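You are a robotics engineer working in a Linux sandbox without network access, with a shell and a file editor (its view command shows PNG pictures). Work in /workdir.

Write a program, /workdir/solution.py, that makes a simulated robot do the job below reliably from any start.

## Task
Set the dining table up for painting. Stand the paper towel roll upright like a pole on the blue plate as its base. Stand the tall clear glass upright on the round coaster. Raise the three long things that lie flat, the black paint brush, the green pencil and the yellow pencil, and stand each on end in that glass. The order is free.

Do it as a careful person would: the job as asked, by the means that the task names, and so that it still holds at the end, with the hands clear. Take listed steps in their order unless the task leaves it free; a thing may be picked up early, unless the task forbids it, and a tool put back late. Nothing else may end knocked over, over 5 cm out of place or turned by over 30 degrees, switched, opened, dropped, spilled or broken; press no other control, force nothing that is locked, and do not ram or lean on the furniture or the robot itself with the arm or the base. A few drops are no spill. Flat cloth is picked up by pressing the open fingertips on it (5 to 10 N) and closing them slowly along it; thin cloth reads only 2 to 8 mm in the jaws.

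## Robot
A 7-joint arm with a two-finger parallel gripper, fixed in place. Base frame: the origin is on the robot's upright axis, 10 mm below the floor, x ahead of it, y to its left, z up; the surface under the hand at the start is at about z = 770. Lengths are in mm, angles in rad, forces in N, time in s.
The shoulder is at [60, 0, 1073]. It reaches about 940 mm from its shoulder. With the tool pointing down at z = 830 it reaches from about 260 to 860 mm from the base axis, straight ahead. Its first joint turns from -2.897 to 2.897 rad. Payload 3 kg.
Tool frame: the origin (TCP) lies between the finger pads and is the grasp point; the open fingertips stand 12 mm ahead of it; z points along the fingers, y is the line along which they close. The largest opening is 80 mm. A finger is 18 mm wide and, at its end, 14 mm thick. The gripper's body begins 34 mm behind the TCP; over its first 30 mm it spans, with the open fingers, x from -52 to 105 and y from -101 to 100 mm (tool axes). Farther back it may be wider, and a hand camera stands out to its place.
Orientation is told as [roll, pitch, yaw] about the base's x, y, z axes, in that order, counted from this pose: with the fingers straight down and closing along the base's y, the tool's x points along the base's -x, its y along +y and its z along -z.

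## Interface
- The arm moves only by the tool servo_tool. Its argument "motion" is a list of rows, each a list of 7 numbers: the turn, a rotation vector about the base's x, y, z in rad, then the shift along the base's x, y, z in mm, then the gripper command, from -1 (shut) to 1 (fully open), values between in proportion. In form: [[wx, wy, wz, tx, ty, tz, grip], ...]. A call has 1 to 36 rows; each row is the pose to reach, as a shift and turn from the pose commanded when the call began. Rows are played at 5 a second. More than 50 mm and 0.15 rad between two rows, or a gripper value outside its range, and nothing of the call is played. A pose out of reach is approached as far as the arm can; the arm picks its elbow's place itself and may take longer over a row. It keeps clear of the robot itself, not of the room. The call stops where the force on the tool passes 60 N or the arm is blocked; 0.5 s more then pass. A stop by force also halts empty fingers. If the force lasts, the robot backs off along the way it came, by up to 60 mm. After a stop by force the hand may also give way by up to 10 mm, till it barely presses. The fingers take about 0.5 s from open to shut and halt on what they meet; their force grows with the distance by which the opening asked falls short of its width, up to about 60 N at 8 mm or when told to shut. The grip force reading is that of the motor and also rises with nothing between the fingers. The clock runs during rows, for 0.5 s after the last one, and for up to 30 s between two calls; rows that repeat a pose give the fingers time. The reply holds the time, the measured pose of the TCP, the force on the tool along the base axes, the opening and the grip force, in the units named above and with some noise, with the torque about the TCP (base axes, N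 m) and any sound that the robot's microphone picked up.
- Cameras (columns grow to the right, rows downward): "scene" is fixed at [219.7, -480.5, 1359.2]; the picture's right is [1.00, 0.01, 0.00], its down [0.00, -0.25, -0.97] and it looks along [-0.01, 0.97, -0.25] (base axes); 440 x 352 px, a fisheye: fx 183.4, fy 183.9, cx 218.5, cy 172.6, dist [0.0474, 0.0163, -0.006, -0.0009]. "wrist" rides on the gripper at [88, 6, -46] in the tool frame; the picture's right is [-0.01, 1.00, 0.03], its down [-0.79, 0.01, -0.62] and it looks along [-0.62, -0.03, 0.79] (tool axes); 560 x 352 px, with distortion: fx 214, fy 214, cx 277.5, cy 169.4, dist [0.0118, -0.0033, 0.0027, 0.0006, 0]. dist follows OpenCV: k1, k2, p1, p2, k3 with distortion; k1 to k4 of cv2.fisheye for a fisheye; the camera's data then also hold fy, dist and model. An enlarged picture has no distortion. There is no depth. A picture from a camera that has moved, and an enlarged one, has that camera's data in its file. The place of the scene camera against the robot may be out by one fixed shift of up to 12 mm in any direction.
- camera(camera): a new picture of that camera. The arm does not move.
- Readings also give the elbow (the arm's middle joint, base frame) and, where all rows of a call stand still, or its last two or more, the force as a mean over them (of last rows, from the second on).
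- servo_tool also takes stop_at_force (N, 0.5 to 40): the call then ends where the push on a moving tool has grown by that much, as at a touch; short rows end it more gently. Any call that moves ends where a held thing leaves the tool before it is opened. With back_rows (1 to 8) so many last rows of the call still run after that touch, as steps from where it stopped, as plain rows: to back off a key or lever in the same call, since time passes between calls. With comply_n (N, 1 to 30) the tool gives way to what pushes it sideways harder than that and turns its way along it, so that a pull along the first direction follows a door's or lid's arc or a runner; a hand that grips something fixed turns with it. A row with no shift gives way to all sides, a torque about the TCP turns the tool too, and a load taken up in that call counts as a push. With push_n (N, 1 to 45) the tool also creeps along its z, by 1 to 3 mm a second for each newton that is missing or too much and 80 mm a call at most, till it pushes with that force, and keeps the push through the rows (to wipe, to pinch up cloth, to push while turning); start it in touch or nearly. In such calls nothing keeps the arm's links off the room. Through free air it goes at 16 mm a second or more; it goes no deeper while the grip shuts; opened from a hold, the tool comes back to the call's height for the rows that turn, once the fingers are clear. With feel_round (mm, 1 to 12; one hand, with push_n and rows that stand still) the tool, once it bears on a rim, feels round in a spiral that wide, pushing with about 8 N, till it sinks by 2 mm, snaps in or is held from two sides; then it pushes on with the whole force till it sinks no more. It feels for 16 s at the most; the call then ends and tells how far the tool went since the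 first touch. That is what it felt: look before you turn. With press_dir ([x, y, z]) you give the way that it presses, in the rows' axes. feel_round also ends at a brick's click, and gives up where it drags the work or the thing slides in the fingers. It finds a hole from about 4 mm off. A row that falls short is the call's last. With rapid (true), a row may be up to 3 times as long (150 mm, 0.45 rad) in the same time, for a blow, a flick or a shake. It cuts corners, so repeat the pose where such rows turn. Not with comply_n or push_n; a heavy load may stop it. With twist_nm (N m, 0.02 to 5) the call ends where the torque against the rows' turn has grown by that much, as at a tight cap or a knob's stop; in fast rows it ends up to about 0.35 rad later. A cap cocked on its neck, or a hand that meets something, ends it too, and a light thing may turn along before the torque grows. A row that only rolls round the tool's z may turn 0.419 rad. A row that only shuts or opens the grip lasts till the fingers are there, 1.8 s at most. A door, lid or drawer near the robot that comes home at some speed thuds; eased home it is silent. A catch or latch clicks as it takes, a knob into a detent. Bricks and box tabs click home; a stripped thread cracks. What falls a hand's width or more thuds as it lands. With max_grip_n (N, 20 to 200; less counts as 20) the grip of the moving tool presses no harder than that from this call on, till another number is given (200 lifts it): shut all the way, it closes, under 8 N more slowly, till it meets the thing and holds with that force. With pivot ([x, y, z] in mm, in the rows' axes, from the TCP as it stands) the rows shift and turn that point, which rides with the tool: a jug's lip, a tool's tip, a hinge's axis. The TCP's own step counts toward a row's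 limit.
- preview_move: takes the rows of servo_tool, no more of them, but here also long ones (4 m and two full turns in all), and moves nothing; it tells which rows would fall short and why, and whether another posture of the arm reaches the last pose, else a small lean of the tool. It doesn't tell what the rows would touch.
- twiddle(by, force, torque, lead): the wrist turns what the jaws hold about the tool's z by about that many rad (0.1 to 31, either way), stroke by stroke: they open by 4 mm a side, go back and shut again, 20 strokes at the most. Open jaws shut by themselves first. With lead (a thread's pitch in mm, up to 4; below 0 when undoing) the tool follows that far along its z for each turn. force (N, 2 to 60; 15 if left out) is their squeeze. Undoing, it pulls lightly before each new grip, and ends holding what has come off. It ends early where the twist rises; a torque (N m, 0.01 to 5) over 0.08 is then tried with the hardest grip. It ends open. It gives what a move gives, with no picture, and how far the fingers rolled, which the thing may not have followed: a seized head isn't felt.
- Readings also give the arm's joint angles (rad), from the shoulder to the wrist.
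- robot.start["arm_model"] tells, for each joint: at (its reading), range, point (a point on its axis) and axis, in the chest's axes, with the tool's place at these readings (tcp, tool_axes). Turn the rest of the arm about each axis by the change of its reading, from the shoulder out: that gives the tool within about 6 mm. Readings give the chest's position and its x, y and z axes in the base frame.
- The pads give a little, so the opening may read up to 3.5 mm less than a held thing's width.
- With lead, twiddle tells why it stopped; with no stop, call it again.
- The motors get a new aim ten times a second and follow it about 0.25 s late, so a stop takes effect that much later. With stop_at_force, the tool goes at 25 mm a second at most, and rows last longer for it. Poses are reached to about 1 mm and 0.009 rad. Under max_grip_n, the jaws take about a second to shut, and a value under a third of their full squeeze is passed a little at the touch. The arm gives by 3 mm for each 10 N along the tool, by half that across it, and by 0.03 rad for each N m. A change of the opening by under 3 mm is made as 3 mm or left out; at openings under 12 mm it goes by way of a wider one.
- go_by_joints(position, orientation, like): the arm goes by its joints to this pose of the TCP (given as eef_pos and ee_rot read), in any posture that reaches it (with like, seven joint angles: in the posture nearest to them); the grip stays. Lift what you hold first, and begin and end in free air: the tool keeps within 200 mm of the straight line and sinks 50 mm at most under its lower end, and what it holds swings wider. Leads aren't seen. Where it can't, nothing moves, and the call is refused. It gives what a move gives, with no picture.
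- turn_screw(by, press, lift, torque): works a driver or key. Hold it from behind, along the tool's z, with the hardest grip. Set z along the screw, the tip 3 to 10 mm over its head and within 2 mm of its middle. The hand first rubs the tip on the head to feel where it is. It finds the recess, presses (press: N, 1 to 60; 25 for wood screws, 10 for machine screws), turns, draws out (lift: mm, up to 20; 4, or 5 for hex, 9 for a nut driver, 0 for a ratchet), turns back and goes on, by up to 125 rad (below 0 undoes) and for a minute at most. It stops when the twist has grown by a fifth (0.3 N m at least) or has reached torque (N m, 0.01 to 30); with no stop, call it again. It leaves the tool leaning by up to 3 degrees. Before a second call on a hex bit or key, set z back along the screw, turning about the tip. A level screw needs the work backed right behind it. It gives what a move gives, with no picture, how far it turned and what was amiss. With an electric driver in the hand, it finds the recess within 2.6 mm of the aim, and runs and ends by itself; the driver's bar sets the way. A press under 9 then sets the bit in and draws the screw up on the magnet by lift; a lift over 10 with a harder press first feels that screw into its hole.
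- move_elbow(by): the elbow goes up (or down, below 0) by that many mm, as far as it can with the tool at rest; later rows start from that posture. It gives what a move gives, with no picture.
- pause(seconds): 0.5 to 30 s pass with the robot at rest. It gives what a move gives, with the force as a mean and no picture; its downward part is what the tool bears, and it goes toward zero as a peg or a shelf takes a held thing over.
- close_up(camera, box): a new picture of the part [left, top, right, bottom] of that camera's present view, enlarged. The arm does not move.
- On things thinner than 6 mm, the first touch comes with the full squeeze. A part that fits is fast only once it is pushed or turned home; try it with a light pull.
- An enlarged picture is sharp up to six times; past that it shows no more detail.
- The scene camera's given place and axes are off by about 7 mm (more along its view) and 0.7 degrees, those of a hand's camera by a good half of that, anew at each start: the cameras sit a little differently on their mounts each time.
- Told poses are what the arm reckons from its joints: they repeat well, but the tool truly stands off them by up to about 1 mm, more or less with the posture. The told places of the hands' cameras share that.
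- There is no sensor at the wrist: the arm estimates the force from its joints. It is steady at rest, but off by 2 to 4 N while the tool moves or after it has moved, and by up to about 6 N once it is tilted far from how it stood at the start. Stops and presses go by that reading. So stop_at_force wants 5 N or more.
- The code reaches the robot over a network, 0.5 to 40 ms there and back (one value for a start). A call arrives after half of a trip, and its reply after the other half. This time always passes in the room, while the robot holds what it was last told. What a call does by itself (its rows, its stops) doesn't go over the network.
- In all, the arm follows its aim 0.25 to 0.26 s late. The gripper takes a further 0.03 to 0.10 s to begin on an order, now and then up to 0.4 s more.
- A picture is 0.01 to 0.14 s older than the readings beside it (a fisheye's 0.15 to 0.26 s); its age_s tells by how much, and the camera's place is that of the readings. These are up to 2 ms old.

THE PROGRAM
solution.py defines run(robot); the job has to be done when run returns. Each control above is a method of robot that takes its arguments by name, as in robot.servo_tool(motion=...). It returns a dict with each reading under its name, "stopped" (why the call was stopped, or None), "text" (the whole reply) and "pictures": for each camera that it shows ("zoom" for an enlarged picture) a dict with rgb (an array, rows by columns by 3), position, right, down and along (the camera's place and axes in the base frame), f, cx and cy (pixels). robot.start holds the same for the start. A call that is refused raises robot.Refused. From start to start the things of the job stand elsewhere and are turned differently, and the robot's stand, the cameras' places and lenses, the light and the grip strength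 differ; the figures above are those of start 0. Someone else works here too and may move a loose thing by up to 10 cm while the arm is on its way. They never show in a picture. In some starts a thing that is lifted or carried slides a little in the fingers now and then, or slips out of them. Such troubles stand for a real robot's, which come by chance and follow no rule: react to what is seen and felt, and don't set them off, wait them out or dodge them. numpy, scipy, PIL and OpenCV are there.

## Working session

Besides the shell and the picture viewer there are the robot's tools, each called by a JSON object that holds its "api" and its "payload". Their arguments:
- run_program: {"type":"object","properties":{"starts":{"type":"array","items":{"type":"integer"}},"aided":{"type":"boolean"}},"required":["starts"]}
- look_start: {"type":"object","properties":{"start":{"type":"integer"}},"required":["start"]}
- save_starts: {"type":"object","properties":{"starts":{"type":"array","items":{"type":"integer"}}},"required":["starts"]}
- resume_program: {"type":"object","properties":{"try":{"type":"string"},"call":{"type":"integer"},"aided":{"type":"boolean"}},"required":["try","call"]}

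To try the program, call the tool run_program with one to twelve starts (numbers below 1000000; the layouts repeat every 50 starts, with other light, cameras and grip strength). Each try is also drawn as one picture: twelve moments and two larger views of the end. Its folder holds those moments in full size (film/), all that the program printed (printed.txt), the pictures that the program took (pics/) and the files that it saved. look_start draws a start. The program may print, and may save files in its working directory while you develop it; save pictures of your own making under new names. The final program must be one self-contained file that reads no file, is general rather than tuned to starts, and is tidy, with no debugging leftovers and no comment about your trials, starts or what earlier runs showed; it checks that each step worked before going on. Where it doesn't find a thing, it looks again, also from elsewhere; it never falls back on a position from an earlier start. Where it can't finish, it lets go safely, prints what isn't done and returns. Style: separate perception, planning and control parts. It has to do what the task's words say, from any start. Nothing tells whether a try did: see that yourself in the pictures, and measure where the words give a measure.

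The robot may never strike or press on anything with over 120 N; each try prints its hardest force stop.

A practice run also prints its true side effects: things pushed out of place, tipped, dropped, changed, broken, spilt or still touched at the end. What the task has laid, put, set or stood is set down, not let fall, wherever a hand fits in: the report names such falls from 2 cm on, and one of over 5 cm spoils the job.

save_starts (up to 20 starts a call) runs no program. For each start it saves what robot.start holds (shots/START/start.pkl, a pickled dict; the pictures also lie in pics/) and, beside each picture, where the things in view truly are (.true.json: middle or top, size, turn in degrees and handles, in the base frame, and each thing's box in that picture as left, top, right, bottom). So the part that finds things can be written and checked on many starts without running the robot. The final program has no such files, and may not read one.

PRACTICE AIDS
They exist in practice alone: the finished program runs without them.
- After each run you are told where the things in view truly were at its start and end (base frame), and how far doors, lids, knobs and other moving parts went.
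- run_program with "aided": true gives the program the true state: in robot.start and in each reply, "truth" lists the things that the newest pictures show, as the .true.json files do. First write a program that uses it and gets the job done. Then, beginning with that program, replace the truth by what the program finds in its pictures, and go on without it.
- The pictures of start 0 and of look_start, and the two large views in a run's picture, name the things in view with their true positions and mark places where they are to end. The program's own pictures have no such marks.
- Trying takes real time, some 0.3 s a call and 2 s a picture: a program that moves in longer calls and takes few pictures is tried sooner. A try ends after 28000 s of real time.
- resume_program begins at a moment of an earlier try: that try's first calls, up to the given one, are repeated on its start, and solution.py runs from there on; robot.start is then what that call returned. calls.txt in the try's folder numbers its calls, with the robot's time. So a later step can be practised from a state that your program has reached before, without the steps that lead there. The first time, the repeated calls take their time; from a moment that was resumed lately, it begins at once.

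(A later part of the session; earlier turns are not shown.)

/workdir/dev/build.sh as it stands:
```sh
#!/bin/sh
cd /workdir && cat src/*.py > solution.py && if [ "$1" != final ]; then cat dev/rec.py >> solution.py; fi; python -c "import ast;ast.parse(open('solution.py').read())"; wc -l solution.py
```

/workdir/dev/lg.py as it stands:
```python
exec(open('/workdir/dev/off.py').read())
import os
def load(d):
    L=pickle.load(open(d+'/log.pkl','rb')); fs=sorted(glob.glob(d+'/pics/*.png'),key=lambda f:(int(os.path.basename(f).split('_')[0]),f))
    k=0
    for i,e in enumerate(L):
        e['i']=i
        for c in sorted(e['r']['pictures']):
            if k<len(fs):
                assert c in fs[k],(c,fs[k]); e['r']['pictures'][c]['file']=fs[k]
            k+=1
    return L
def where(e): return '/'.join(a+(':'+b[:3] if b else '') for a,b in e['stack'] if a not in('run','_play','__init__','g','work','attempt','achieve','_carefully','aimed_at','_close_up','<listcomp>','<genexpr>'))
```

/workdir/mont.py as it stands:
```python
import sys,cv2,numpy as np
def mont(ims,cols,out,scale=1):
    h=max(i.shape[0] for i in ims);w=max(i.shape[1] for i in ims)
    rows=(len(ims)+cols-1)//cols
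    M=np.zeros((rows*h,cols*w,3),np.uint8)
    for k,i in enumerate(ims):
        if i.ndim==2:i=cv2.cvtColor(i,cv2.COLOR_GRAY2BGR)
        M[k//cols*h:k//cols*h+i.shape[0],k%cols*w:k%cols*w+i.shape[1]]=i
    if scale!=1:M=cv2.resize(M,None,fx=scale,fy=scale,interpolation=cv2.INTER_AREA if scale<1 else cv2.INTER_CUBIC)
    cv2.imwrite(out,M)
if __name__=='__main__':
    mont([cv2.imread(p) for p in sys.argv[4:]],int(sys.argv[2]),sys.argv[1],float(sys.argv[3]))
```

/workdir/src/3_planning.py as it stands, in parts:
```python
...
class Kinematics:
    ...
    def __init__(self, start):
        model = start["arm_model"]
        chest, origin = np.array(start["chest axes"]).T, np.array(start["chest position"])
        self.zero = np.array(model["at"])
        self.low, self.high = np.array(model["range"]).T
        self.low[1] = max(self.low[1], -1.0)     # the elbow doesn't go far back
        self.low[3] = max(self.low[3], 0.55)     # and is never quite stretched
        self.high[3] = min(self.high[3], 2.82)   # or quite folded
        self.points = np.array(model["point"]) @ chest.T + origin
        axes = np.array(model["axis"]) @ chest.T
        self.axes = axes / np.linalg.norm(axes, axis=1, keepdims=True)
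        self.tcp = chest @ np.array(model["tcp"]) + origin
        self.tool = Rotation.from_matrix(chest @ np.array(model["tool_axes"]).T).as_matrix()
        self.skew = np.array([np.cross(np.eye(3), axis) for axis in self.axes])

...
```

{"api": "run_program", "payload": {"starts": [587,597,578,593], "aided": true}}

```text
start 587: the program ran to its end; ended at 325 s after 211 calls; force stops 0; side effects: none; picture: runs/074_start587/film.png
truly, at the start (base frame, mm): paper towel roll middle [883.0, 224.0, 909.0], turned 105.0 degrees; waffle plate middle [699.0, -221.0, 782.0], turned -124.0 degrees; water glass middle [683.0, 263.0, 840.0], turned -37.0 degrees; coaster middle [665.0, 116.0, 773.0], turned 169.0 degrees; paint brush middle [401.0, -183.0, 778.0], turned 112.0 degrees; pencil middle [577.0, 459.0, 773.0], turned 101.0 degrees; pencil middle [445.0, 260.0, 773.0], turned -58.0 degrees
truly, at the end (base frame, mm): paper towel roll middle [699.0, -220.0, 923.0], turned 35.0 degrees; waffle plate middle [699.0, -221.0, 782.0], turned -124.0 degrees; water glass middle [664.0, 99.0, 847.0], turned -37.0 degrees; coaster middle [664.0, 98.0, 773.0], turned 166.0 degrees; paint brush middle [401.0, -183.0, 778.0], turned 112.0 degrees; pencil middle [577.0, 459.0, 773.0], turned 101.0 degrees; pencil middle [445.0, 260.0, 773.0], turned -58.0 degrees
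lowering towel roll
towel roll: it has slid down in the fingers
towel roll: the towel roll is no longer where it was
towel roll: it does not bear where it should
lowering glass
glass: it has slid down in the fingers
Not in place: green pencil, yellow pencil, brush

start 597: the program ran to its end; ended at 293 s after 192 calls; force stops 0; side effects: none; picture: runs/074_start597/film.png
truly, at the start (base frame, mm): paper towel roll middle [863.0, 48.0, 895.0], turned 146.0 degrees; waffle plate middle [503.0, -354.0, 768.0], turned 82.0 degrees; water glass middle [699.0, 309.0, 826.0], turned 143.0 degrees; coaster middle [658.0, -31.0, 759.0], turned 93.0 degrees; paint brush middle [490.0, -99.0, 764.0], turned 40.0 degrees; pencil middle [690.0, 464.0, 759.0], turned -170.0 degrees; pencil middle [434.0, 393.0, 759.0], turned 171.0 degrees
truly, at the end (base frame, mm): paper towel roll middle [504.0, -354.0, 909.0], turned 73.0 degrees; waffle plate middle [503.0, -354.0, 768.0], turned 82.0 degrees; water glass middle [656.0, -52.0, 833.0], turned 143.0 degrees; coaster middle [656.0, -52.0, 759.0], turned 95.0 degrees; paint brush middle [422.0, -66.0, 764.0], turned 39.0 degrees; pencil middle [690.0, 464.0, 759.0], turned -170.0 degrees; pencil middle [434.0, 393.0, 759.0], turned 171.0 degrees
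brush: the arm was stopped: stopped in row 4: the held thing left the tool; the commanded pose is now the measured one
brush: the fingers did not come down on the table
lowering towel roll
towel roll: it has slid down in the fingers
lowering glass
glass: it has slid down in the fingers
Not in place: green pencil, yellow pencil, brush

start 578: the program ran to its end; ended at 252 s after 171 calls; force stops 0; side effects: none; picture: runs/074_start578/film.png
truly, at the start (base frame, mm): paper towel roll middle [854.0, 166.0, 900.0], turned -34.0 degrees; waffle plate middle [723.0, -121.0, 773.0], turned 161.0 degrees; water glass middle [533.0, 371.0, 830.0], turned 94.0 degrees; coaster middle [562.0, 166.0, 764.0], turned -77.0 degrees; paint brush middle [491.0, -192.0, 769.0], turned 93.0 degrees; pencil middle [653.0, 473.0, 764.0], turned -150.0 degrees; pencil middle [367.0, 336.0, 764.0], turned 59.0 degrees
truly, at the end (base frame, mm): paper towel roll middle [723.0, -120.0, 914.0], turned -31.0 degrees; waffle plate middle [724.0, -120.0, 773.0], turned 161.0 degrees; water glass middle [563.0, 148.0, 837.0], turned 93.0 degrees; coaster middle [564.0, 147.0, 764.0], turned -74.0 degrees; paint brush middle [491.0, -192.0, 769.0], turned 93.0 degrees; pencil middle [653.0, 473.0, 764.0], turned -150.0 degrees; pencil middle [367.0, 336.0, 764.0], turned 59.0 degrees
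lowering towel roll
towel roll: it has slid down in the fingers
lowering glass
glass: it has slid down in the fingers
Not in place: green pencil, yellow pencil, brush

start 593: the program ran to its end; ended at 248 s after 165 calls; force stops 0; side effects: none; picture: runs/074_start593/film.png
truly, at the start (base frame, mm): paper towel roll middle [866.0, -68.0, 890.0], turned 2.0 degrees; waffle plate middle [652.0, -318.0, 763.0], turned 175.0 degrees; water glass middle [775.0, 152.0, 821.0], turned -11.0 degrees; coaster middle [581.0, 36.0, 754.0], turned 91.0 degrees; paint brush middle [374.0, -305.0, 759.0], turned 101.0 degrees; pencil middle [716.0, 350.0, 755.0], turned -12.0 degrees; pencil middle [521.0, 220.0, 755.0], turned 45.0 degrees
truly, at the end (base frame, mm): paper towel roll middle [652.0, -319.0, 904.0], turned 1.0 degrees; waffle plate middle [651.0, -319.0, 763.0], turned 175.0 degrees; water glass middle [564.0, 25.0, 828.0], turned -11.0 degrees; coaster middle [563.0, 24.0, 754.0], turned 89.0 degrees; paint brush middle [374.0, -305.0, 759.0], turned 101.0 degrees; pencil middle [716.0, 350.0, 755.0], turned -12.0 degrees; pencil middle [521.0, 220.0, 755.0], turned 45.0 degrees
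lowering towel roll
towel roll: it has slid down in the fingers
lowering glass
glass: it has slid down in the fingers
Not in place: green pencil, yellow pencil, brush
```

```bash
cd /workdir && dev/build.sh final && cp solution.py dev/final_candidate3.py && md5sum solution.py && awk 'length>100' solution.py; grep -cE "pickle|truth|_state|open\(" solution.py; tail -4 solution.py; ls runs | grep -E "start(599|6[0-9][0-9])$"
```

```text
2216 solution.py
ac03f0c9794d8ce30248264e058c7b43  solution.py
0

def run(robot):
    undone = Job(robot).work()
    print("Not in place: " + ", ".join(undone) if undone else "The table is set up for painting.")
```

{"api": "run_program", "payload": {"starts": [599,600,601,602,603,604,605,606,607,608,609,610]}}

```text
start 599: the program ran to its end; ended at 385 s after 230 calls; force stops 0; side effects: none; picture: runs/075_start599/film.png
truly, at the start (base frame, mm): paper towel roll middle [890.0, -18.0, 905.0], turned -22.0 degrees; waffle plate middle [820.0, -321.0, 778.0], turned 17.0 degrees; water glass middle [585.0, 353.0, 836.0], turned -25.0 degrees; coaster middle [461.0, 77.0, 769.0], turned -50.0 degrees; paint brush middle [486.0, -300.0, 774.0], turned -177.0 degrees; pencil middle [652.0, 242.0, 770.0], turned 84.0 degrees; pencil middle [602.0, 198.0, 770.0], turned -109.0 degrees
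truly, at the end (base frame, mm): paper towel roll middle [820.0, -322.0, 919.0], turned -23.0 degrees; waffle plate middle [820.0, -321.0, 778.0], turned 17.0 degrees; water glass middle [463.0, 76.0, 843.0], turned -26.0 degrees; coaster middle [461.0, 77.0, 769.0], turned -50.0 degrees; paint brush middle [463.0, 86.0, 891.0], turned 91.0 degrees; pencil middle [466.0, 94.0, 866.0], turned 39.0 degrees; pencil middle [482.0, 79.0, 864.0], turned 122.0 degrees
The table is set up for painting.

start 600: the program ran to its end; ended at 513 s after 307 calls; force stops 0; side effects: none; picture: runs/075_start600/film.png
truly, at the start (base frame, mm): paper towel roll middle [930.0, -127.0, 909.0], turned -68.0 degrees; waffle plate middle [463.0, -316.0, 782.0], turned 75.0 degrees; water glass middle [827.0, 341.0, 840.0], turned -133.0 degrees; coaster middle [672.0, -11.0, 773.0], turned -169.0 degrees; paint brush middle [405.0, -22.0, 778.0], turned -22.0 degrees; pencil middle [536.0, 393.0, 774.0], turned -68.0 degrees; pencil middle [413.0, 271.0, 774.0], turned 69.0 degrees
truly, at the end (base frame, mm): paper towel roll middle [463.0, -316.0, 923.0], turned -144.0 degrees; waffle plate middle [463.0, -316.0, 782.0], turned 75.0 degrees; water glass middle [673.0, -11.0, 847.0], turned 152.0 degrees; coaster middle [672.0, -10.0, 773.0], turned -169.0 degrees; paint brush middle [674.0, -18.0, 896.0], turned 89.0 degrees
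towel roll: the towel roll is no longer where it was
towel roll: the fingertip did not get into its core
green pencil: it was felt to stand in the glass, but can't be seen there
The table is set up for painting.

start 601: the program ran to its end; ended at 351 s after 222 calls; force stops 0; side effects: none; picture: runs/075_start601/film.png
truly, at the start (base frame, mm): paper towel roll middle [793.0, -125.0, 893.0], turned -97.0 degrees; waffle plate middle [776.0, -346.0, 766.0], turned -79.0 degrees; water glass middle [783.0, 7.0, 824.0], turned -53.0 degrees; coaster middle [596.0, -65.0, 757.0], turned -162.0 degrees; paint brush middle [418.0, -259.0, 762.0], turned 116.0 degrees; pencil middle [757.0, 209.0, 757.0], turned -151.0 degrees; pencil middle [491.0, 182.0, 757.0], turned 3.0 degrees
truly, at the end (base frame, mm): paper towel roll middle [776.0, -346.0, 907.0], turned -99.0 degrees; waffle plate middle [776.0, -346.0, 766.0], turned -79.0 degrees; water glass middle [595.0, -64.0, 831.0], turned -50.0 degrees; coaster middle [596.0, -65.0, 757.0], turned -162.0 degrees; paint brush middle [595.0, -74.0, 880.0], turned 91.0 degrees; pencil middle [594.0, -40.0, 855.0], turned 102.0 degrees; pencil middle [614.0, -50.0, 855.0], turned 43.0 degrees
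brush: it has turned in the fingers by 6 degrees
The table is set up for painting.

start 602: the program ran to its end; ended at 358 s after 215 calls; force stops 0; side effects: none; picture: runs/075_start602/film.png
truly, at the start (base frame, mm): paper towel roll middle [874.0, 152.0, 891.0], turned 79.0 degrees; waffle plate middle [819.0, -274.0, 765.0], turned -171.0 degrees; water glass middle [845.0, 381.0, 822.0], turned -126.0 degrees; coaster middle [625.0, -4.0, 755.0], turned 170.0 degrees; paint brush middle [483.0, -255.0, 760.0], turned -49.0 degrees; pencil middle [745.0, 368.0, 756.0], turned 108.0 degrees; pencil middle [494.0, 161.0, 756.0], turned -134.0 degrees
truly, at the end (base frame, mm): paper towel roll middle [817.0, -276.0, 906.0], turned 90.0 degrees; waffle plate middle [817.0, -276.0, 765.0], turned -170.0 degrees; water glass middle [625.0, -2.0, 829.0], turned 129.0 degrees; coaster middle [625.0, -4.0, 755.0], turned 170.0 degrees; paint brush middle [630.0, -9.0, 878.0], turned 134.0 degrees; pencil middle [624.0, 23.0, 854.0], turned -89.0 degrees
yellow pencil: it has turned in the fingers by 4 degrees
The table is set up for painting.

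start 603: the program ran to its end; ended at 386 s after 238 calls; force stops 0; side effects: none; picture: runs/075_start603/film.png
truly, at the start (base frame, mm): paper towel roll middle [842.0, 121.0, 901.0], turned -160.0 degrees; waffle plate middle [821.0, -248.0, 774.0], turned -179.0 degrees; water glass middle [686.0, 322.0, 832.0], turned 14.0 degrees; coaster middle [591.0, -99.0, 765.0], turned -6.0 degrees; paint brush middle [500.0, 74.0, 770.0], turned -108.0 degrees; pencil middle [557.0, 500.0, 765.0], turned -43.0 degrees; pencil middle [459.0, 254.0, 765.0], turned 21.0 degrees
truly, at the end (base frame, mm): paper towel roll middle [821.0, -250.0, 915.0], turned -161.0 degrees; waffle plate middle [821.0, -250.0, 774.0], turned -179.0 degrees; water glass middle [590.0, -100.0, 839.0], turned 17.0 degrees; coaster middle [591.0, -99.0, 765.0], turned -6.0 degrees; paint brush middle [589.0, -106.0, 888.0], turned 90.0 degrees; pencil middle [590.0, -76.0, 863.0], turned -96.0 degrees; pencil middle [609.0, -86.0, 863.0], turned 39.0 degrees
yellow pencil: the arm was stopped: stopped in row 4: the held thing left the tool; the commanded pose is now the measured one
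brush: it has turned in the fingers by 3 degrees
The table is set up for painting.

start 604: the program ran to its end; ended at 354 s after 213 calls; force stops 0; side effects: none; picture: runs/075_start604/film.png
truly, at the start (base frame, mm): paper towel roll middle [876.0, 144.0, 905.0], turned 76.0 degrees; waffle plate middle [662.0, -317.0, 778.0], turned -155.0 degrees; water glass middle [683.0, 279.0, 835.0], turned 175.0 degrees; coaster middle [657.0, -71.0, 769.0], turned 163.0 degrees; paint brush middle [400.0, -156.0, 773.0], turned 63.0 degrees; pencil middle [557.0, 263.0, 769.0], turned 51.0 degrees; pencil middle [474.0, 121.0, 769.0], turned -160.0 degrees
truly, at the end (base frame, mm): paper towel roll middle [663.0, -317.0, 919.0], turned 76.0 degrees; waffle plate middle [664.0, -317.0, 778.0], turned -156.0 degrees; water glass middle [658.0, -71.0, 842.0], turned 175.0 degrees; coaster middle [657.0, -71.0, 769.0], turned 163.0 degrees; paint brush middle [652.0, -74.0, 891.0], turned 30.0 degrees; pencil middle [679.0, -58.0, 867.0], turned 36.0 degrees; pencil middle [661.0, -48.0, 867.0], turned -95.0 degrees
The table is set up for painting.

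start 605: the program ran to its end; ended at 573 s after 358 calls; force stops 0; side effects: none; picture: runs/075_start605/film.png
truly, at the start (base frame, mm): paper towel roll middle [943.0, 48.0, 901.0], turned -96.0 degrees; waffle plate middle [655.0, -208.0, 774.0], turned 60.0 degrees; water glass middle [801.0, 247.0, 831.0], turned 139.0 degrees; coaster middle [613.0, 292.0, 765.0], turned 6.0 degrees; paint brush middle [478.0, 23.0, 770.0], turned -17.0 degrees; pencil middle [764.0, 464.0, 765.0], turned 98.0 degrees; pencil middle [492.0, 314.0, 765.0], turned -49.0 degrees
truly, at the end (base frame, mm): paper towel roll middle [651.0, -212.0, 915.0], turned -106.0 degrees; waffle plate middle [651.0, -214.0, 774.0], turned 58.0 degrees; water glass middle [613.0, 293.0, 838.0], turned 138.0 degrees; coaster middle [613.0, 292.0, 765.0], turned 6.0 degrees; paint brush middle [612.0, 294.0, 887.0], turned 120.0 degrees; pencil middle [618.0, 271.0, 863.0], turned 104.0 degrees; pencil middle [600.0, 312.0, 863.0], turned -65.0 degrees
towel roll: it has slid down in the fingers
towel roll: it has slid down in the fingers
towel roll: the arm was stopped: stopped in row 2: the held thing left the tool; the commanded pose is now the measured one
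towel roll: it does not bear where it should
yellow pencil: the arm was stopped: the held thing left the tool; the commanded pose is now the measured one
The table is set up for painting.

start 606: the program ran to its end; ended at 399 s after 252 calls; force stops 0; side effects: none; picture: runs/075_start606/film.png
truly, at the start (base frame, mm): paper towel roll middle [466.0, -777.0, 899.0], turned -102.0 degrees; waffle plate middle [220.0, -669.0, 772.0], turned -53.0 degrees; water glass middle [592.0, -357.0, 830.0], turned 99.0 degrees; coaster middle [588.0, -521.0, 763.0], turned -58.0 degrees; paint brush middle [190.0, -400.0, 768.0], turned 21.0 degrees; pencil middle [724.0, -208.0, 763.0], turned -107.0 degrees; pencil middle [565.0, -135.0, 763.0], turned -172.0 degrees
truly, at the end (base frame, mm): paper towel roll middle [219.0, -668.0, 913.0], turned -106.0 degrees; waffle plate middle [220.0, -669.0, 772.0], turned -53.0 degrees; water glass middle [588.0, -522.0, 837.0], turned 99.0 degrees; coaster middle [588.0, -521.0, 763.0], turned -58.0 degrees; paint brush middle [583.0, -526.0, 886.0], turned 30.0 degrees; pencil middle [609.0, -511.0, 861.0], turned -165.0 degrees; pencil middle [590.0, -499.0, 861.0], turned -99.0 degrees
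The table is set up for painting.

start 607: the program ran to its end; ended at 414 s after 263 calls; force stops 0; side effects: none; picture: runs/075_start607/film.png
truly, at the start (base frame, mm): paper towel roll middle [852.0, -157.0, 897.0], turned 103.0 degrees; waffle plate middle [606.0, -315.0, 770.0], turned 88.0 degrees; water glass middle [740.0, 209.0, 827.0], turned 46.0 degrees; coaster middle [515.0, 85.0, 761.0], turned 154.0 degrees; paint brush middle [430.0, -133.0, 765.0], turned 96.0 degrees; pencil middle [538.0, 412.0, 761.0], turned 23.0 degrees; pencil middle [399.0, 158.0, 761.0], turned 106.0 degrees
truly, at the end (base frame, mm): paper towel roll middle [606.0, -315.0, 909.0], turned 87.0 degrees; waffle plate middle [607.0, -315.0, 770.0], turned 88.0 degrees; water glass middle [515.0, 86.0, 834.0], turned 46.0 degrees; coaster middle [515.0, 85.0, 761.0], turned 154.0 degrees; paint brush middle [520.0, 82.0, 883.0], turned 134.0 degrees; pencil middle [498.0, 102.0, 859.0], turned -45.0 degrees; pencil middle [519.0, 110.0, 859.0], turned 80.0 degrees
green pencil: it was felt to stand in the glass, but can't be seen there
The table is set up for painting.

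start 608: the program ran to its end; ended at 448 s after 265 calls; force stops 0; side effects: none; picture: runs/075_start608/film.png
truly, at the start (base frame, mm): paper towel roll middle [852.0, -25.0, 891.0], turned -161.0 degrees; waffle plate middle [867.0, -238.0, 764.0], turned 26.0 degrees; water glass middle [806.0, 464.0, 821.0], turned -53.0 degrees; coaster middle [562.0, -86.0, 755.0], turned -28.0 degrees; paint brush middle [419.0, 41.0, 760.0], turned -14.0 degrees; pencil middle [483.0, 369.0, 755.0], turned 167.0 degrees; pencil middle [468.0, 196.0, 755.0], turned 4.0 degrees
truly, at the end (base frame, mm): paper towel roll middle [867.0, -239.0, 903.0], turned -154.0 degrees; waffle plate middle [867.0, -239.0, 764.0], turned 27.0 degrees; water glass middle [563.0, -86.0, 828.0], turned -173.0 degrees; coaster middle [562.0, -86.0, 755.0], turned -28.0 degrees; paint brush middle [565.0, -93.0, 877.0], turned 89.0 degrees
green pencil: it was felt to stand in the glass, but can't be seen there
The table is set up for painting.

start 609: the program ran to its end; ended at 437 s after 285 calls; force stops 0; side effects: none; picture: runs/075_start609/film.png
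truly, at the start (base frame, mm): paper towel roll middle [843.0, -16.0, 904.0], turned -44.0 degrees; waffle plate middle [580.0, -320.0, 777.0], turned -80.0 degrees; water glass middle [674.0, 296.0, 835.0], turned -114.0 degrees; coaster middle [725.0, 149.0, 768.0], turned 90.0 degrees; paint brush middle [564.0, -100.0, 773.0], turned 174.0 degrees; pencil middle [552.0, 417.0, 768.0], turned 63.0 degrees; pencil middle [480.0, 113.0, 768.0], turned -104.0 degrees
truly, at the end (base frame, mm): paper towel roll middle [579.0, -320.0, 918.0], turned -90.0 degrees; waffle plate middle [580.0, -320.0, 777.0], turned -80.0 degrees; water glass middle [726.0, 149.0, 841.0], turned -114.0 degrees; coaster middle [725.0, 149.0, 768.0], turned 90.0 degrees; paint brush middle [727.0, 141.0, 890.0], turned 76.0 degrees; pencil middle [721.0, 173.0, 866.0], turned 122.0 degrees; pencil middle [743.0, 164.0, 866.0], turned -131.0 degrees
brush: the brush is no longer where it was
green pencil: it was felt to stand in the glass, but can't be seen there
The table is set up for painting.

start 610: the program ran to its end; ended at 472 s after 297 calls; force stops 0; side effects: none; picture: runs/075_start610/film.png
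truly, at the start (base frame, mm): paper towel roll middle [863.0, -55.0, 907.0], turned -80.0 degrees; waffle plate middle [621.0, -251.0, 781.0], turned -86.0 degrees; water glass middle [851.0, 242.0, 838.0], turned 60.0 degrees; coaster middle [548.0, -45.0, 771.0], turned -155.0 degrees; paint brush middle [356.0, -118.0, 776.0], turned 91.0 degrees; pencil middle [644.0, 460.0, 772.0], turned 122.0 degrees; pencil middle [405.0, 277.0, 772.0], turned 119.0 degrees
truly, at the end (base frame, mm): paper towel roll middle [622.0, -250.0, 920.0], turned -113.0 degrees; waffle plate middle [622.0, -250.0, 781.0], turned -84.0 degrees; water glass middle [549.0, -45.0, 845.0], turned 0.0 degrees; coaster middle [548.0, -45.0, 771.0], turned -155.0 degrees; paint brush middle [556.0, -45.0, 894.0], turned -165.0 degrees; pencil middle [526.0, -49.0, 870.0], turned -166.0 degrees; pencil middle [530.0, -29.0, 870.0], turned 148.0 degrees
green pencil: it was felt to stand in the glass, but can't be seen there
The table is set up for painting.
```

```bash
cd /workdir && md5sum solution.py dev/final_candidate3.py && cat dev/uv.py | head -60 && for s in 600 602 608; do ls runs/075_start$s; ls runs/075_start$s/pics | tail -12; tail -8 runs/075_start$s/printed.txt; done
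```

```text
ac03f0c9794d8ce30248264e058c7b43  solution.py
ac03f0c9794d8ce30248264e058c7b43  dev/final_candidate3.py
exec(open('/workdir/dev/lg.py').read())
from mont import mont
cv2.setNumThreads(1)
def world_at(e):
    w=e['world']; return World(w['table'],{n:Thing(*t[:2]) for n,t in w['things'].items()},dict(w['standing']),set(),w['outline'],w.get('wood'))
def view_at(L,i):
    e=L[i]; p=dict(e['r']['pictures']['zoom']); bgr=cv2.imread(p['file']); p['rgb']=bgr[...,::-1]; v=View(p,Pose(*e['world']['corr'])); v.bgr=bgr
    r=next(x['r'] for x in L[i::-1] if x['call']!='close_up')
    class A: width=r['gripper_width']; load=e['world']['load']; pose=tool_pose(r)
    return Scout(A,None,None,None)._past_hand(v)
def zooms(L,*keys): return [e['i'] for e in L if e['call']=='close_up' and 'file' in e['r']['pictures']['zoom'] and all(k in where(e) for k in keys)]
def sheet(ims,cols,f,size=(380,340)):
    o=[]
    for im,t in ims:
        k=min(size[0]/im.shape[1],size[1]/im.shape[0]); r=cv2.resize(im,None,fx=k,fy=k,interpolation=cv2.INTER_AREA); c=np.zeros((size[1],size[0],3),np.uint8); c[:r.shape[0],:r.shape[1]]=r[:size[1],:size[0]]
        cv2.putText(c,t,(4,16),0,.5,(0,0,0),3); cv2.putText(c,t,(4,16),0,.5,(255,255,255),1); o.append(c)
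    o+=[0*o[0]]*(-len(o)%cols); cv2.imwrite(f,np.vstack([np.hstack(o[i:i+cols]) for i in range(0,len(o),cols)]))
calls.txt
film
film.png
pics
printed.txt
solution.py
335_zoom.json
335_zoom.png
336_zoom.json
336_zoom.png
339_zoom.json
339_zoom.png
340_zoom.json
340_zoom.png
341_zoom.json
341_zoom.png
342_zoom.json
342_zoom.png
towel roll: the towel roll is no longer where it was
towel roll: the fingertip did not get into its core
green pencil: it was felt to stand in the glass, but can't be seen there
The table is set up for painting.
calls.txt
film
film.png
pics
printed.txt
solution.py
236_zoom.json
236_zoom.png
239_zoom.json
239_zoom.png
241_zoom.json
241_zoom.png
243_zoom.json
243_zoom.png
245_zoom.json
245_zoom.png
247_zoom.json
247_zoom.png
yellow pencil: it has turned in the fingers by 4 degrees
The table is set up for painting.
calls.txt
film
film.png
pics
printed.txt
solution.py
294_zoom.json
294_zoom.png
295_zoom.json
295_zoom.png
299_zoom.json
299_zoom.png
300_zoom.json
300_zoom.png
301_zoom.json
301_zoom.png
302_zoom.json
302_zoom.png
green pencil: it was felt to stand in the glass, but can't be seen there
The table is set up for painting.
```

```bash
cd /workdir && export OMP_NUM_THREADS=1 OPENBLAS_NUM_THREADS=1 && cat > /tmp/chk.py <<'E'
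import json,glob,numpy as np,cv2
def sheet(ims,cols,f,size=(500,440)):
    o=[]
    for im,t in ims:
        k=min(size[0]/im.shape[1],size[1]/im.shape[0]); r=cv2.resize(im,None,fx=k,fy=k,interpolation=cv2.INTER_AREA); c=np.zeros((size[1],size[0],3),np.uint8); c[:r.shape[0],:r.shape[1]]=r[:size[1],:size[0]]
        cv2.putText(c,t,(4,16),0,.5,(0,0,0),3); cv2.putText(c,t,(4,16),0,.5,(255,255,255),1); o.append(c)
    o+=[0*o[0]]*(-len(o)%cols); cv2.imwrite(f,np.vstack([np.hstack(o[i:i+cols]) for i in range(0,len(o),cols)]))
for s,g in ((600,(673,-11)),(602,(625,-2)),(608,(563,-86))):
    ims=[]
    for f in sorted(glob.glob(f'runs/075_start{s}/pics/*_zoom.json')):
        j=json.load(open(f)); im=cv2.imread(f[:-4]+'png')
        d=np.array([*g,880.])-j['position']; z=d@j['along']
        u=j['cx']+j['f']*(d@j['right'])/z; v=j['cy']+j['f']*(d@j['down'])/z
        h,w=im.shape[:2]
        if z>0 and .2*w<u<.8*w and .15*h<v<.85*h: ims.append((im,f.split('/')[-1]))
    print(s,[t for _,t in ims[-8:]])
    sheet(ims[-6:],3,f'/tmp/end{s}.png')
E
python3 /tmp/chk.py; ls runs/075_start600/film
```

```text
600 ['293_zoom.json', '295_zoom.json', '298_zoom.json', '300_zoom.json', '310_zoom.json', '324_zoom.json', '329_zoom.json', '334_zoom.json']
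602 ['204_zoom.json', '218_zoom.json', '232_zoom.json', '234_zoom.json', '241_zoom.json', '243_zoom.json', '245_zoom.json', '247_zoom.json']
608 ['248_zoom.json', '250_zoom.json', '252_zoom.json', '254_zoom.json', '257_zoom.json', '259_zoom.json', '269_zoom.json', '293_zoom.json']
00_0s.png
01_20s.png
02_66s.png
03_88s.png
04_122s.png
05_159s.png
06_203s.png
07_243s.png
08_286s.png
09_338s.png
10_433s.png
11_513s.png
```

View /tmp/end600.png

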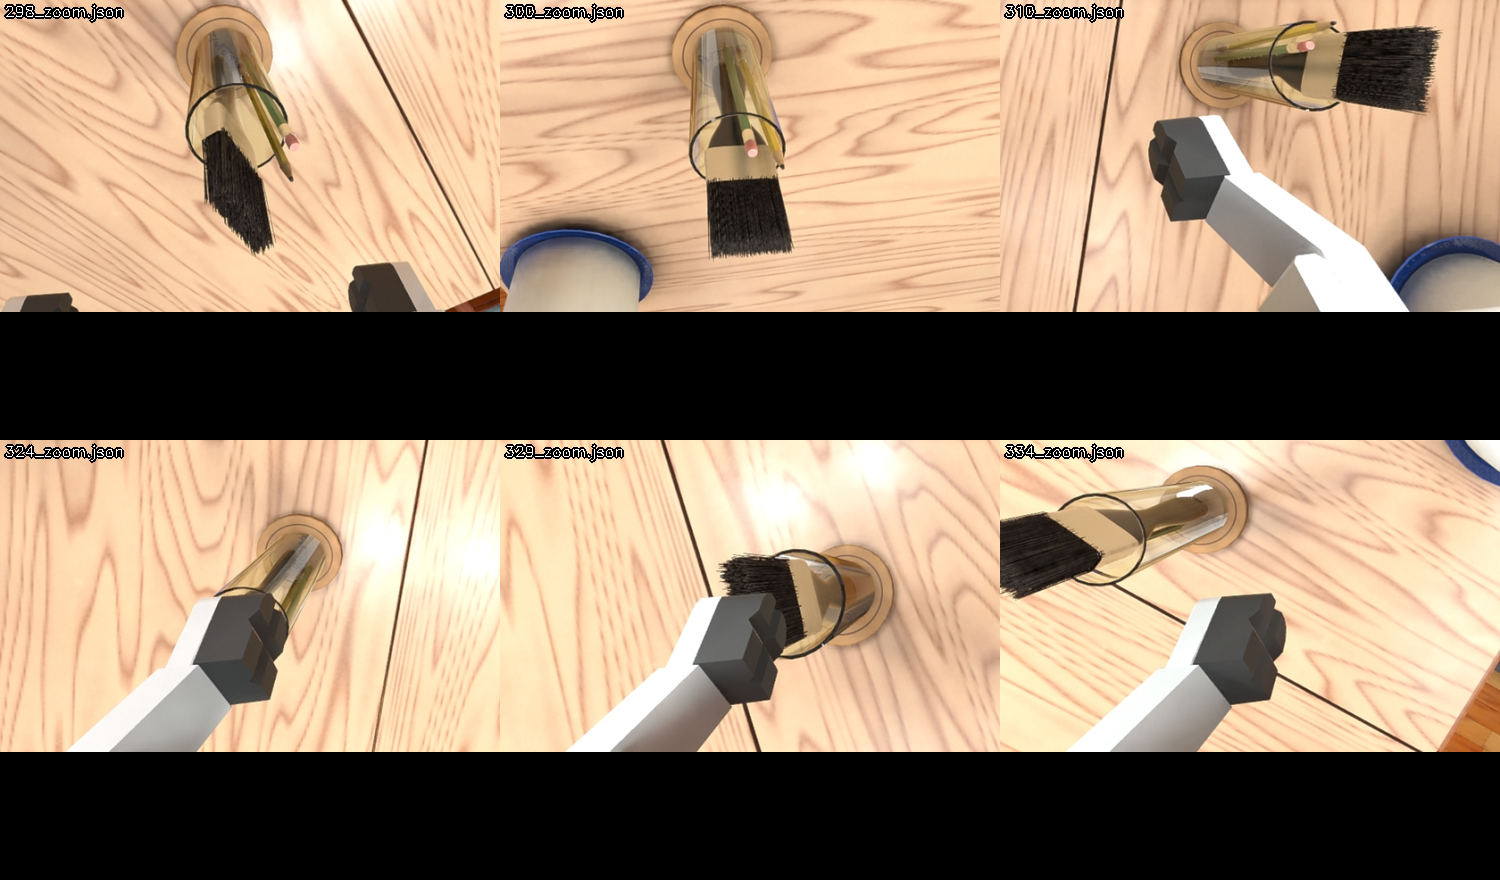

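View /tmp/end602.png

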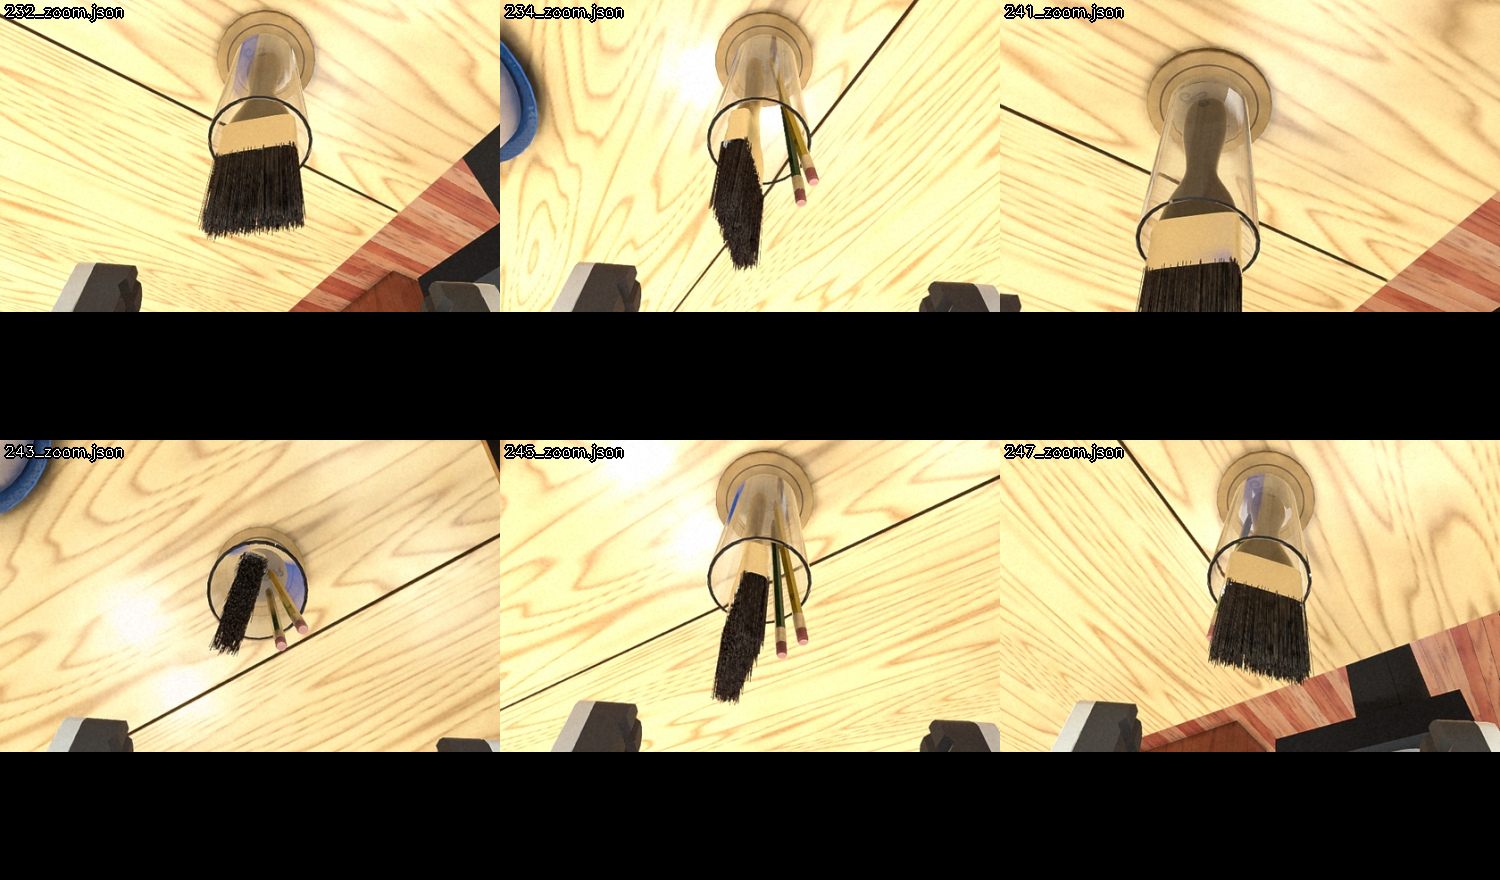

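View /tmp/end608.png

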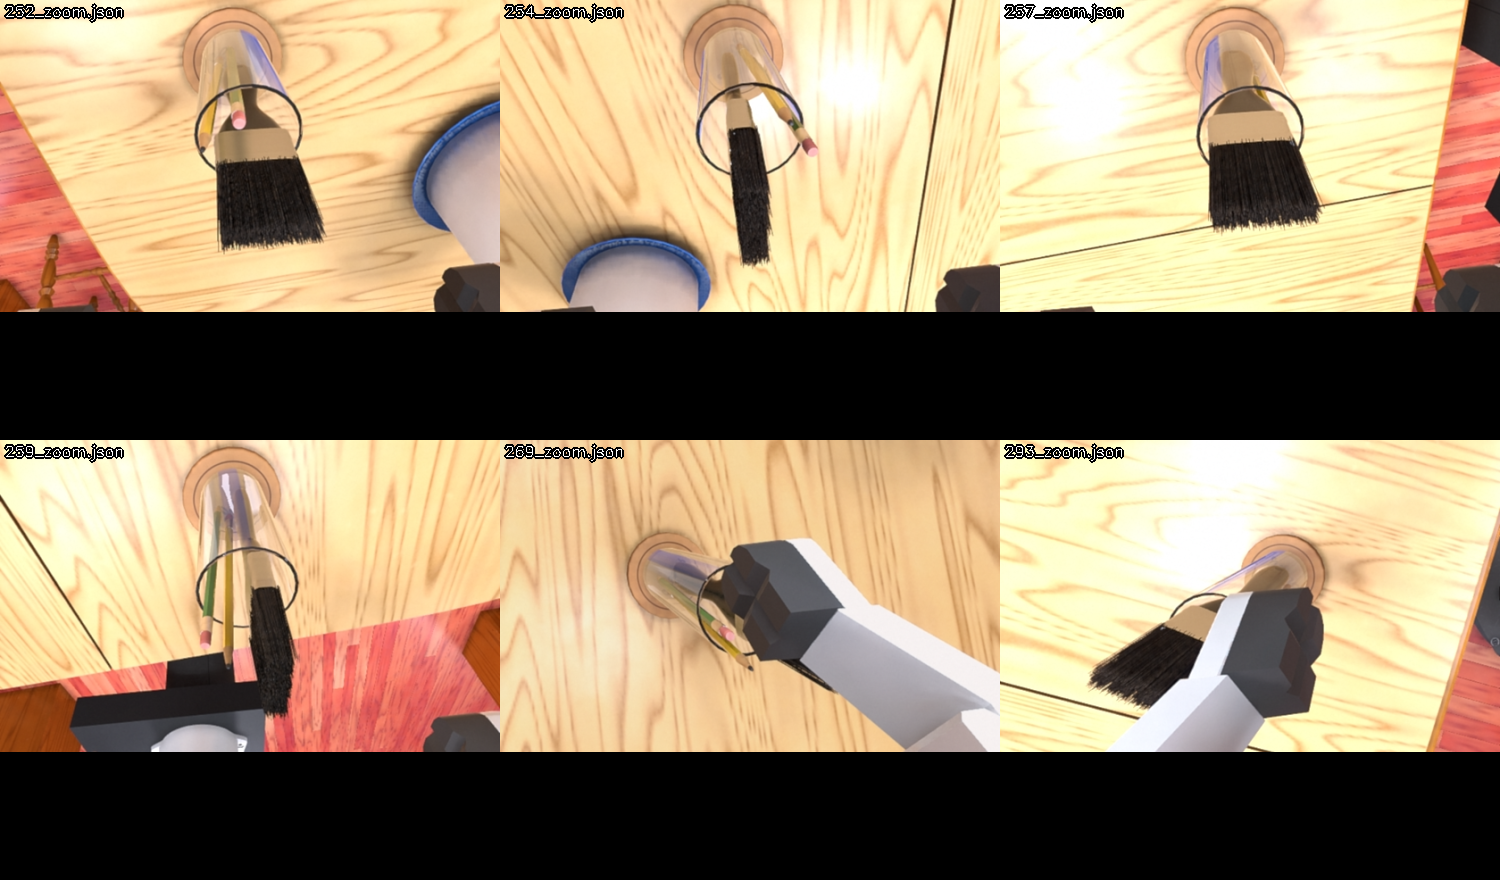

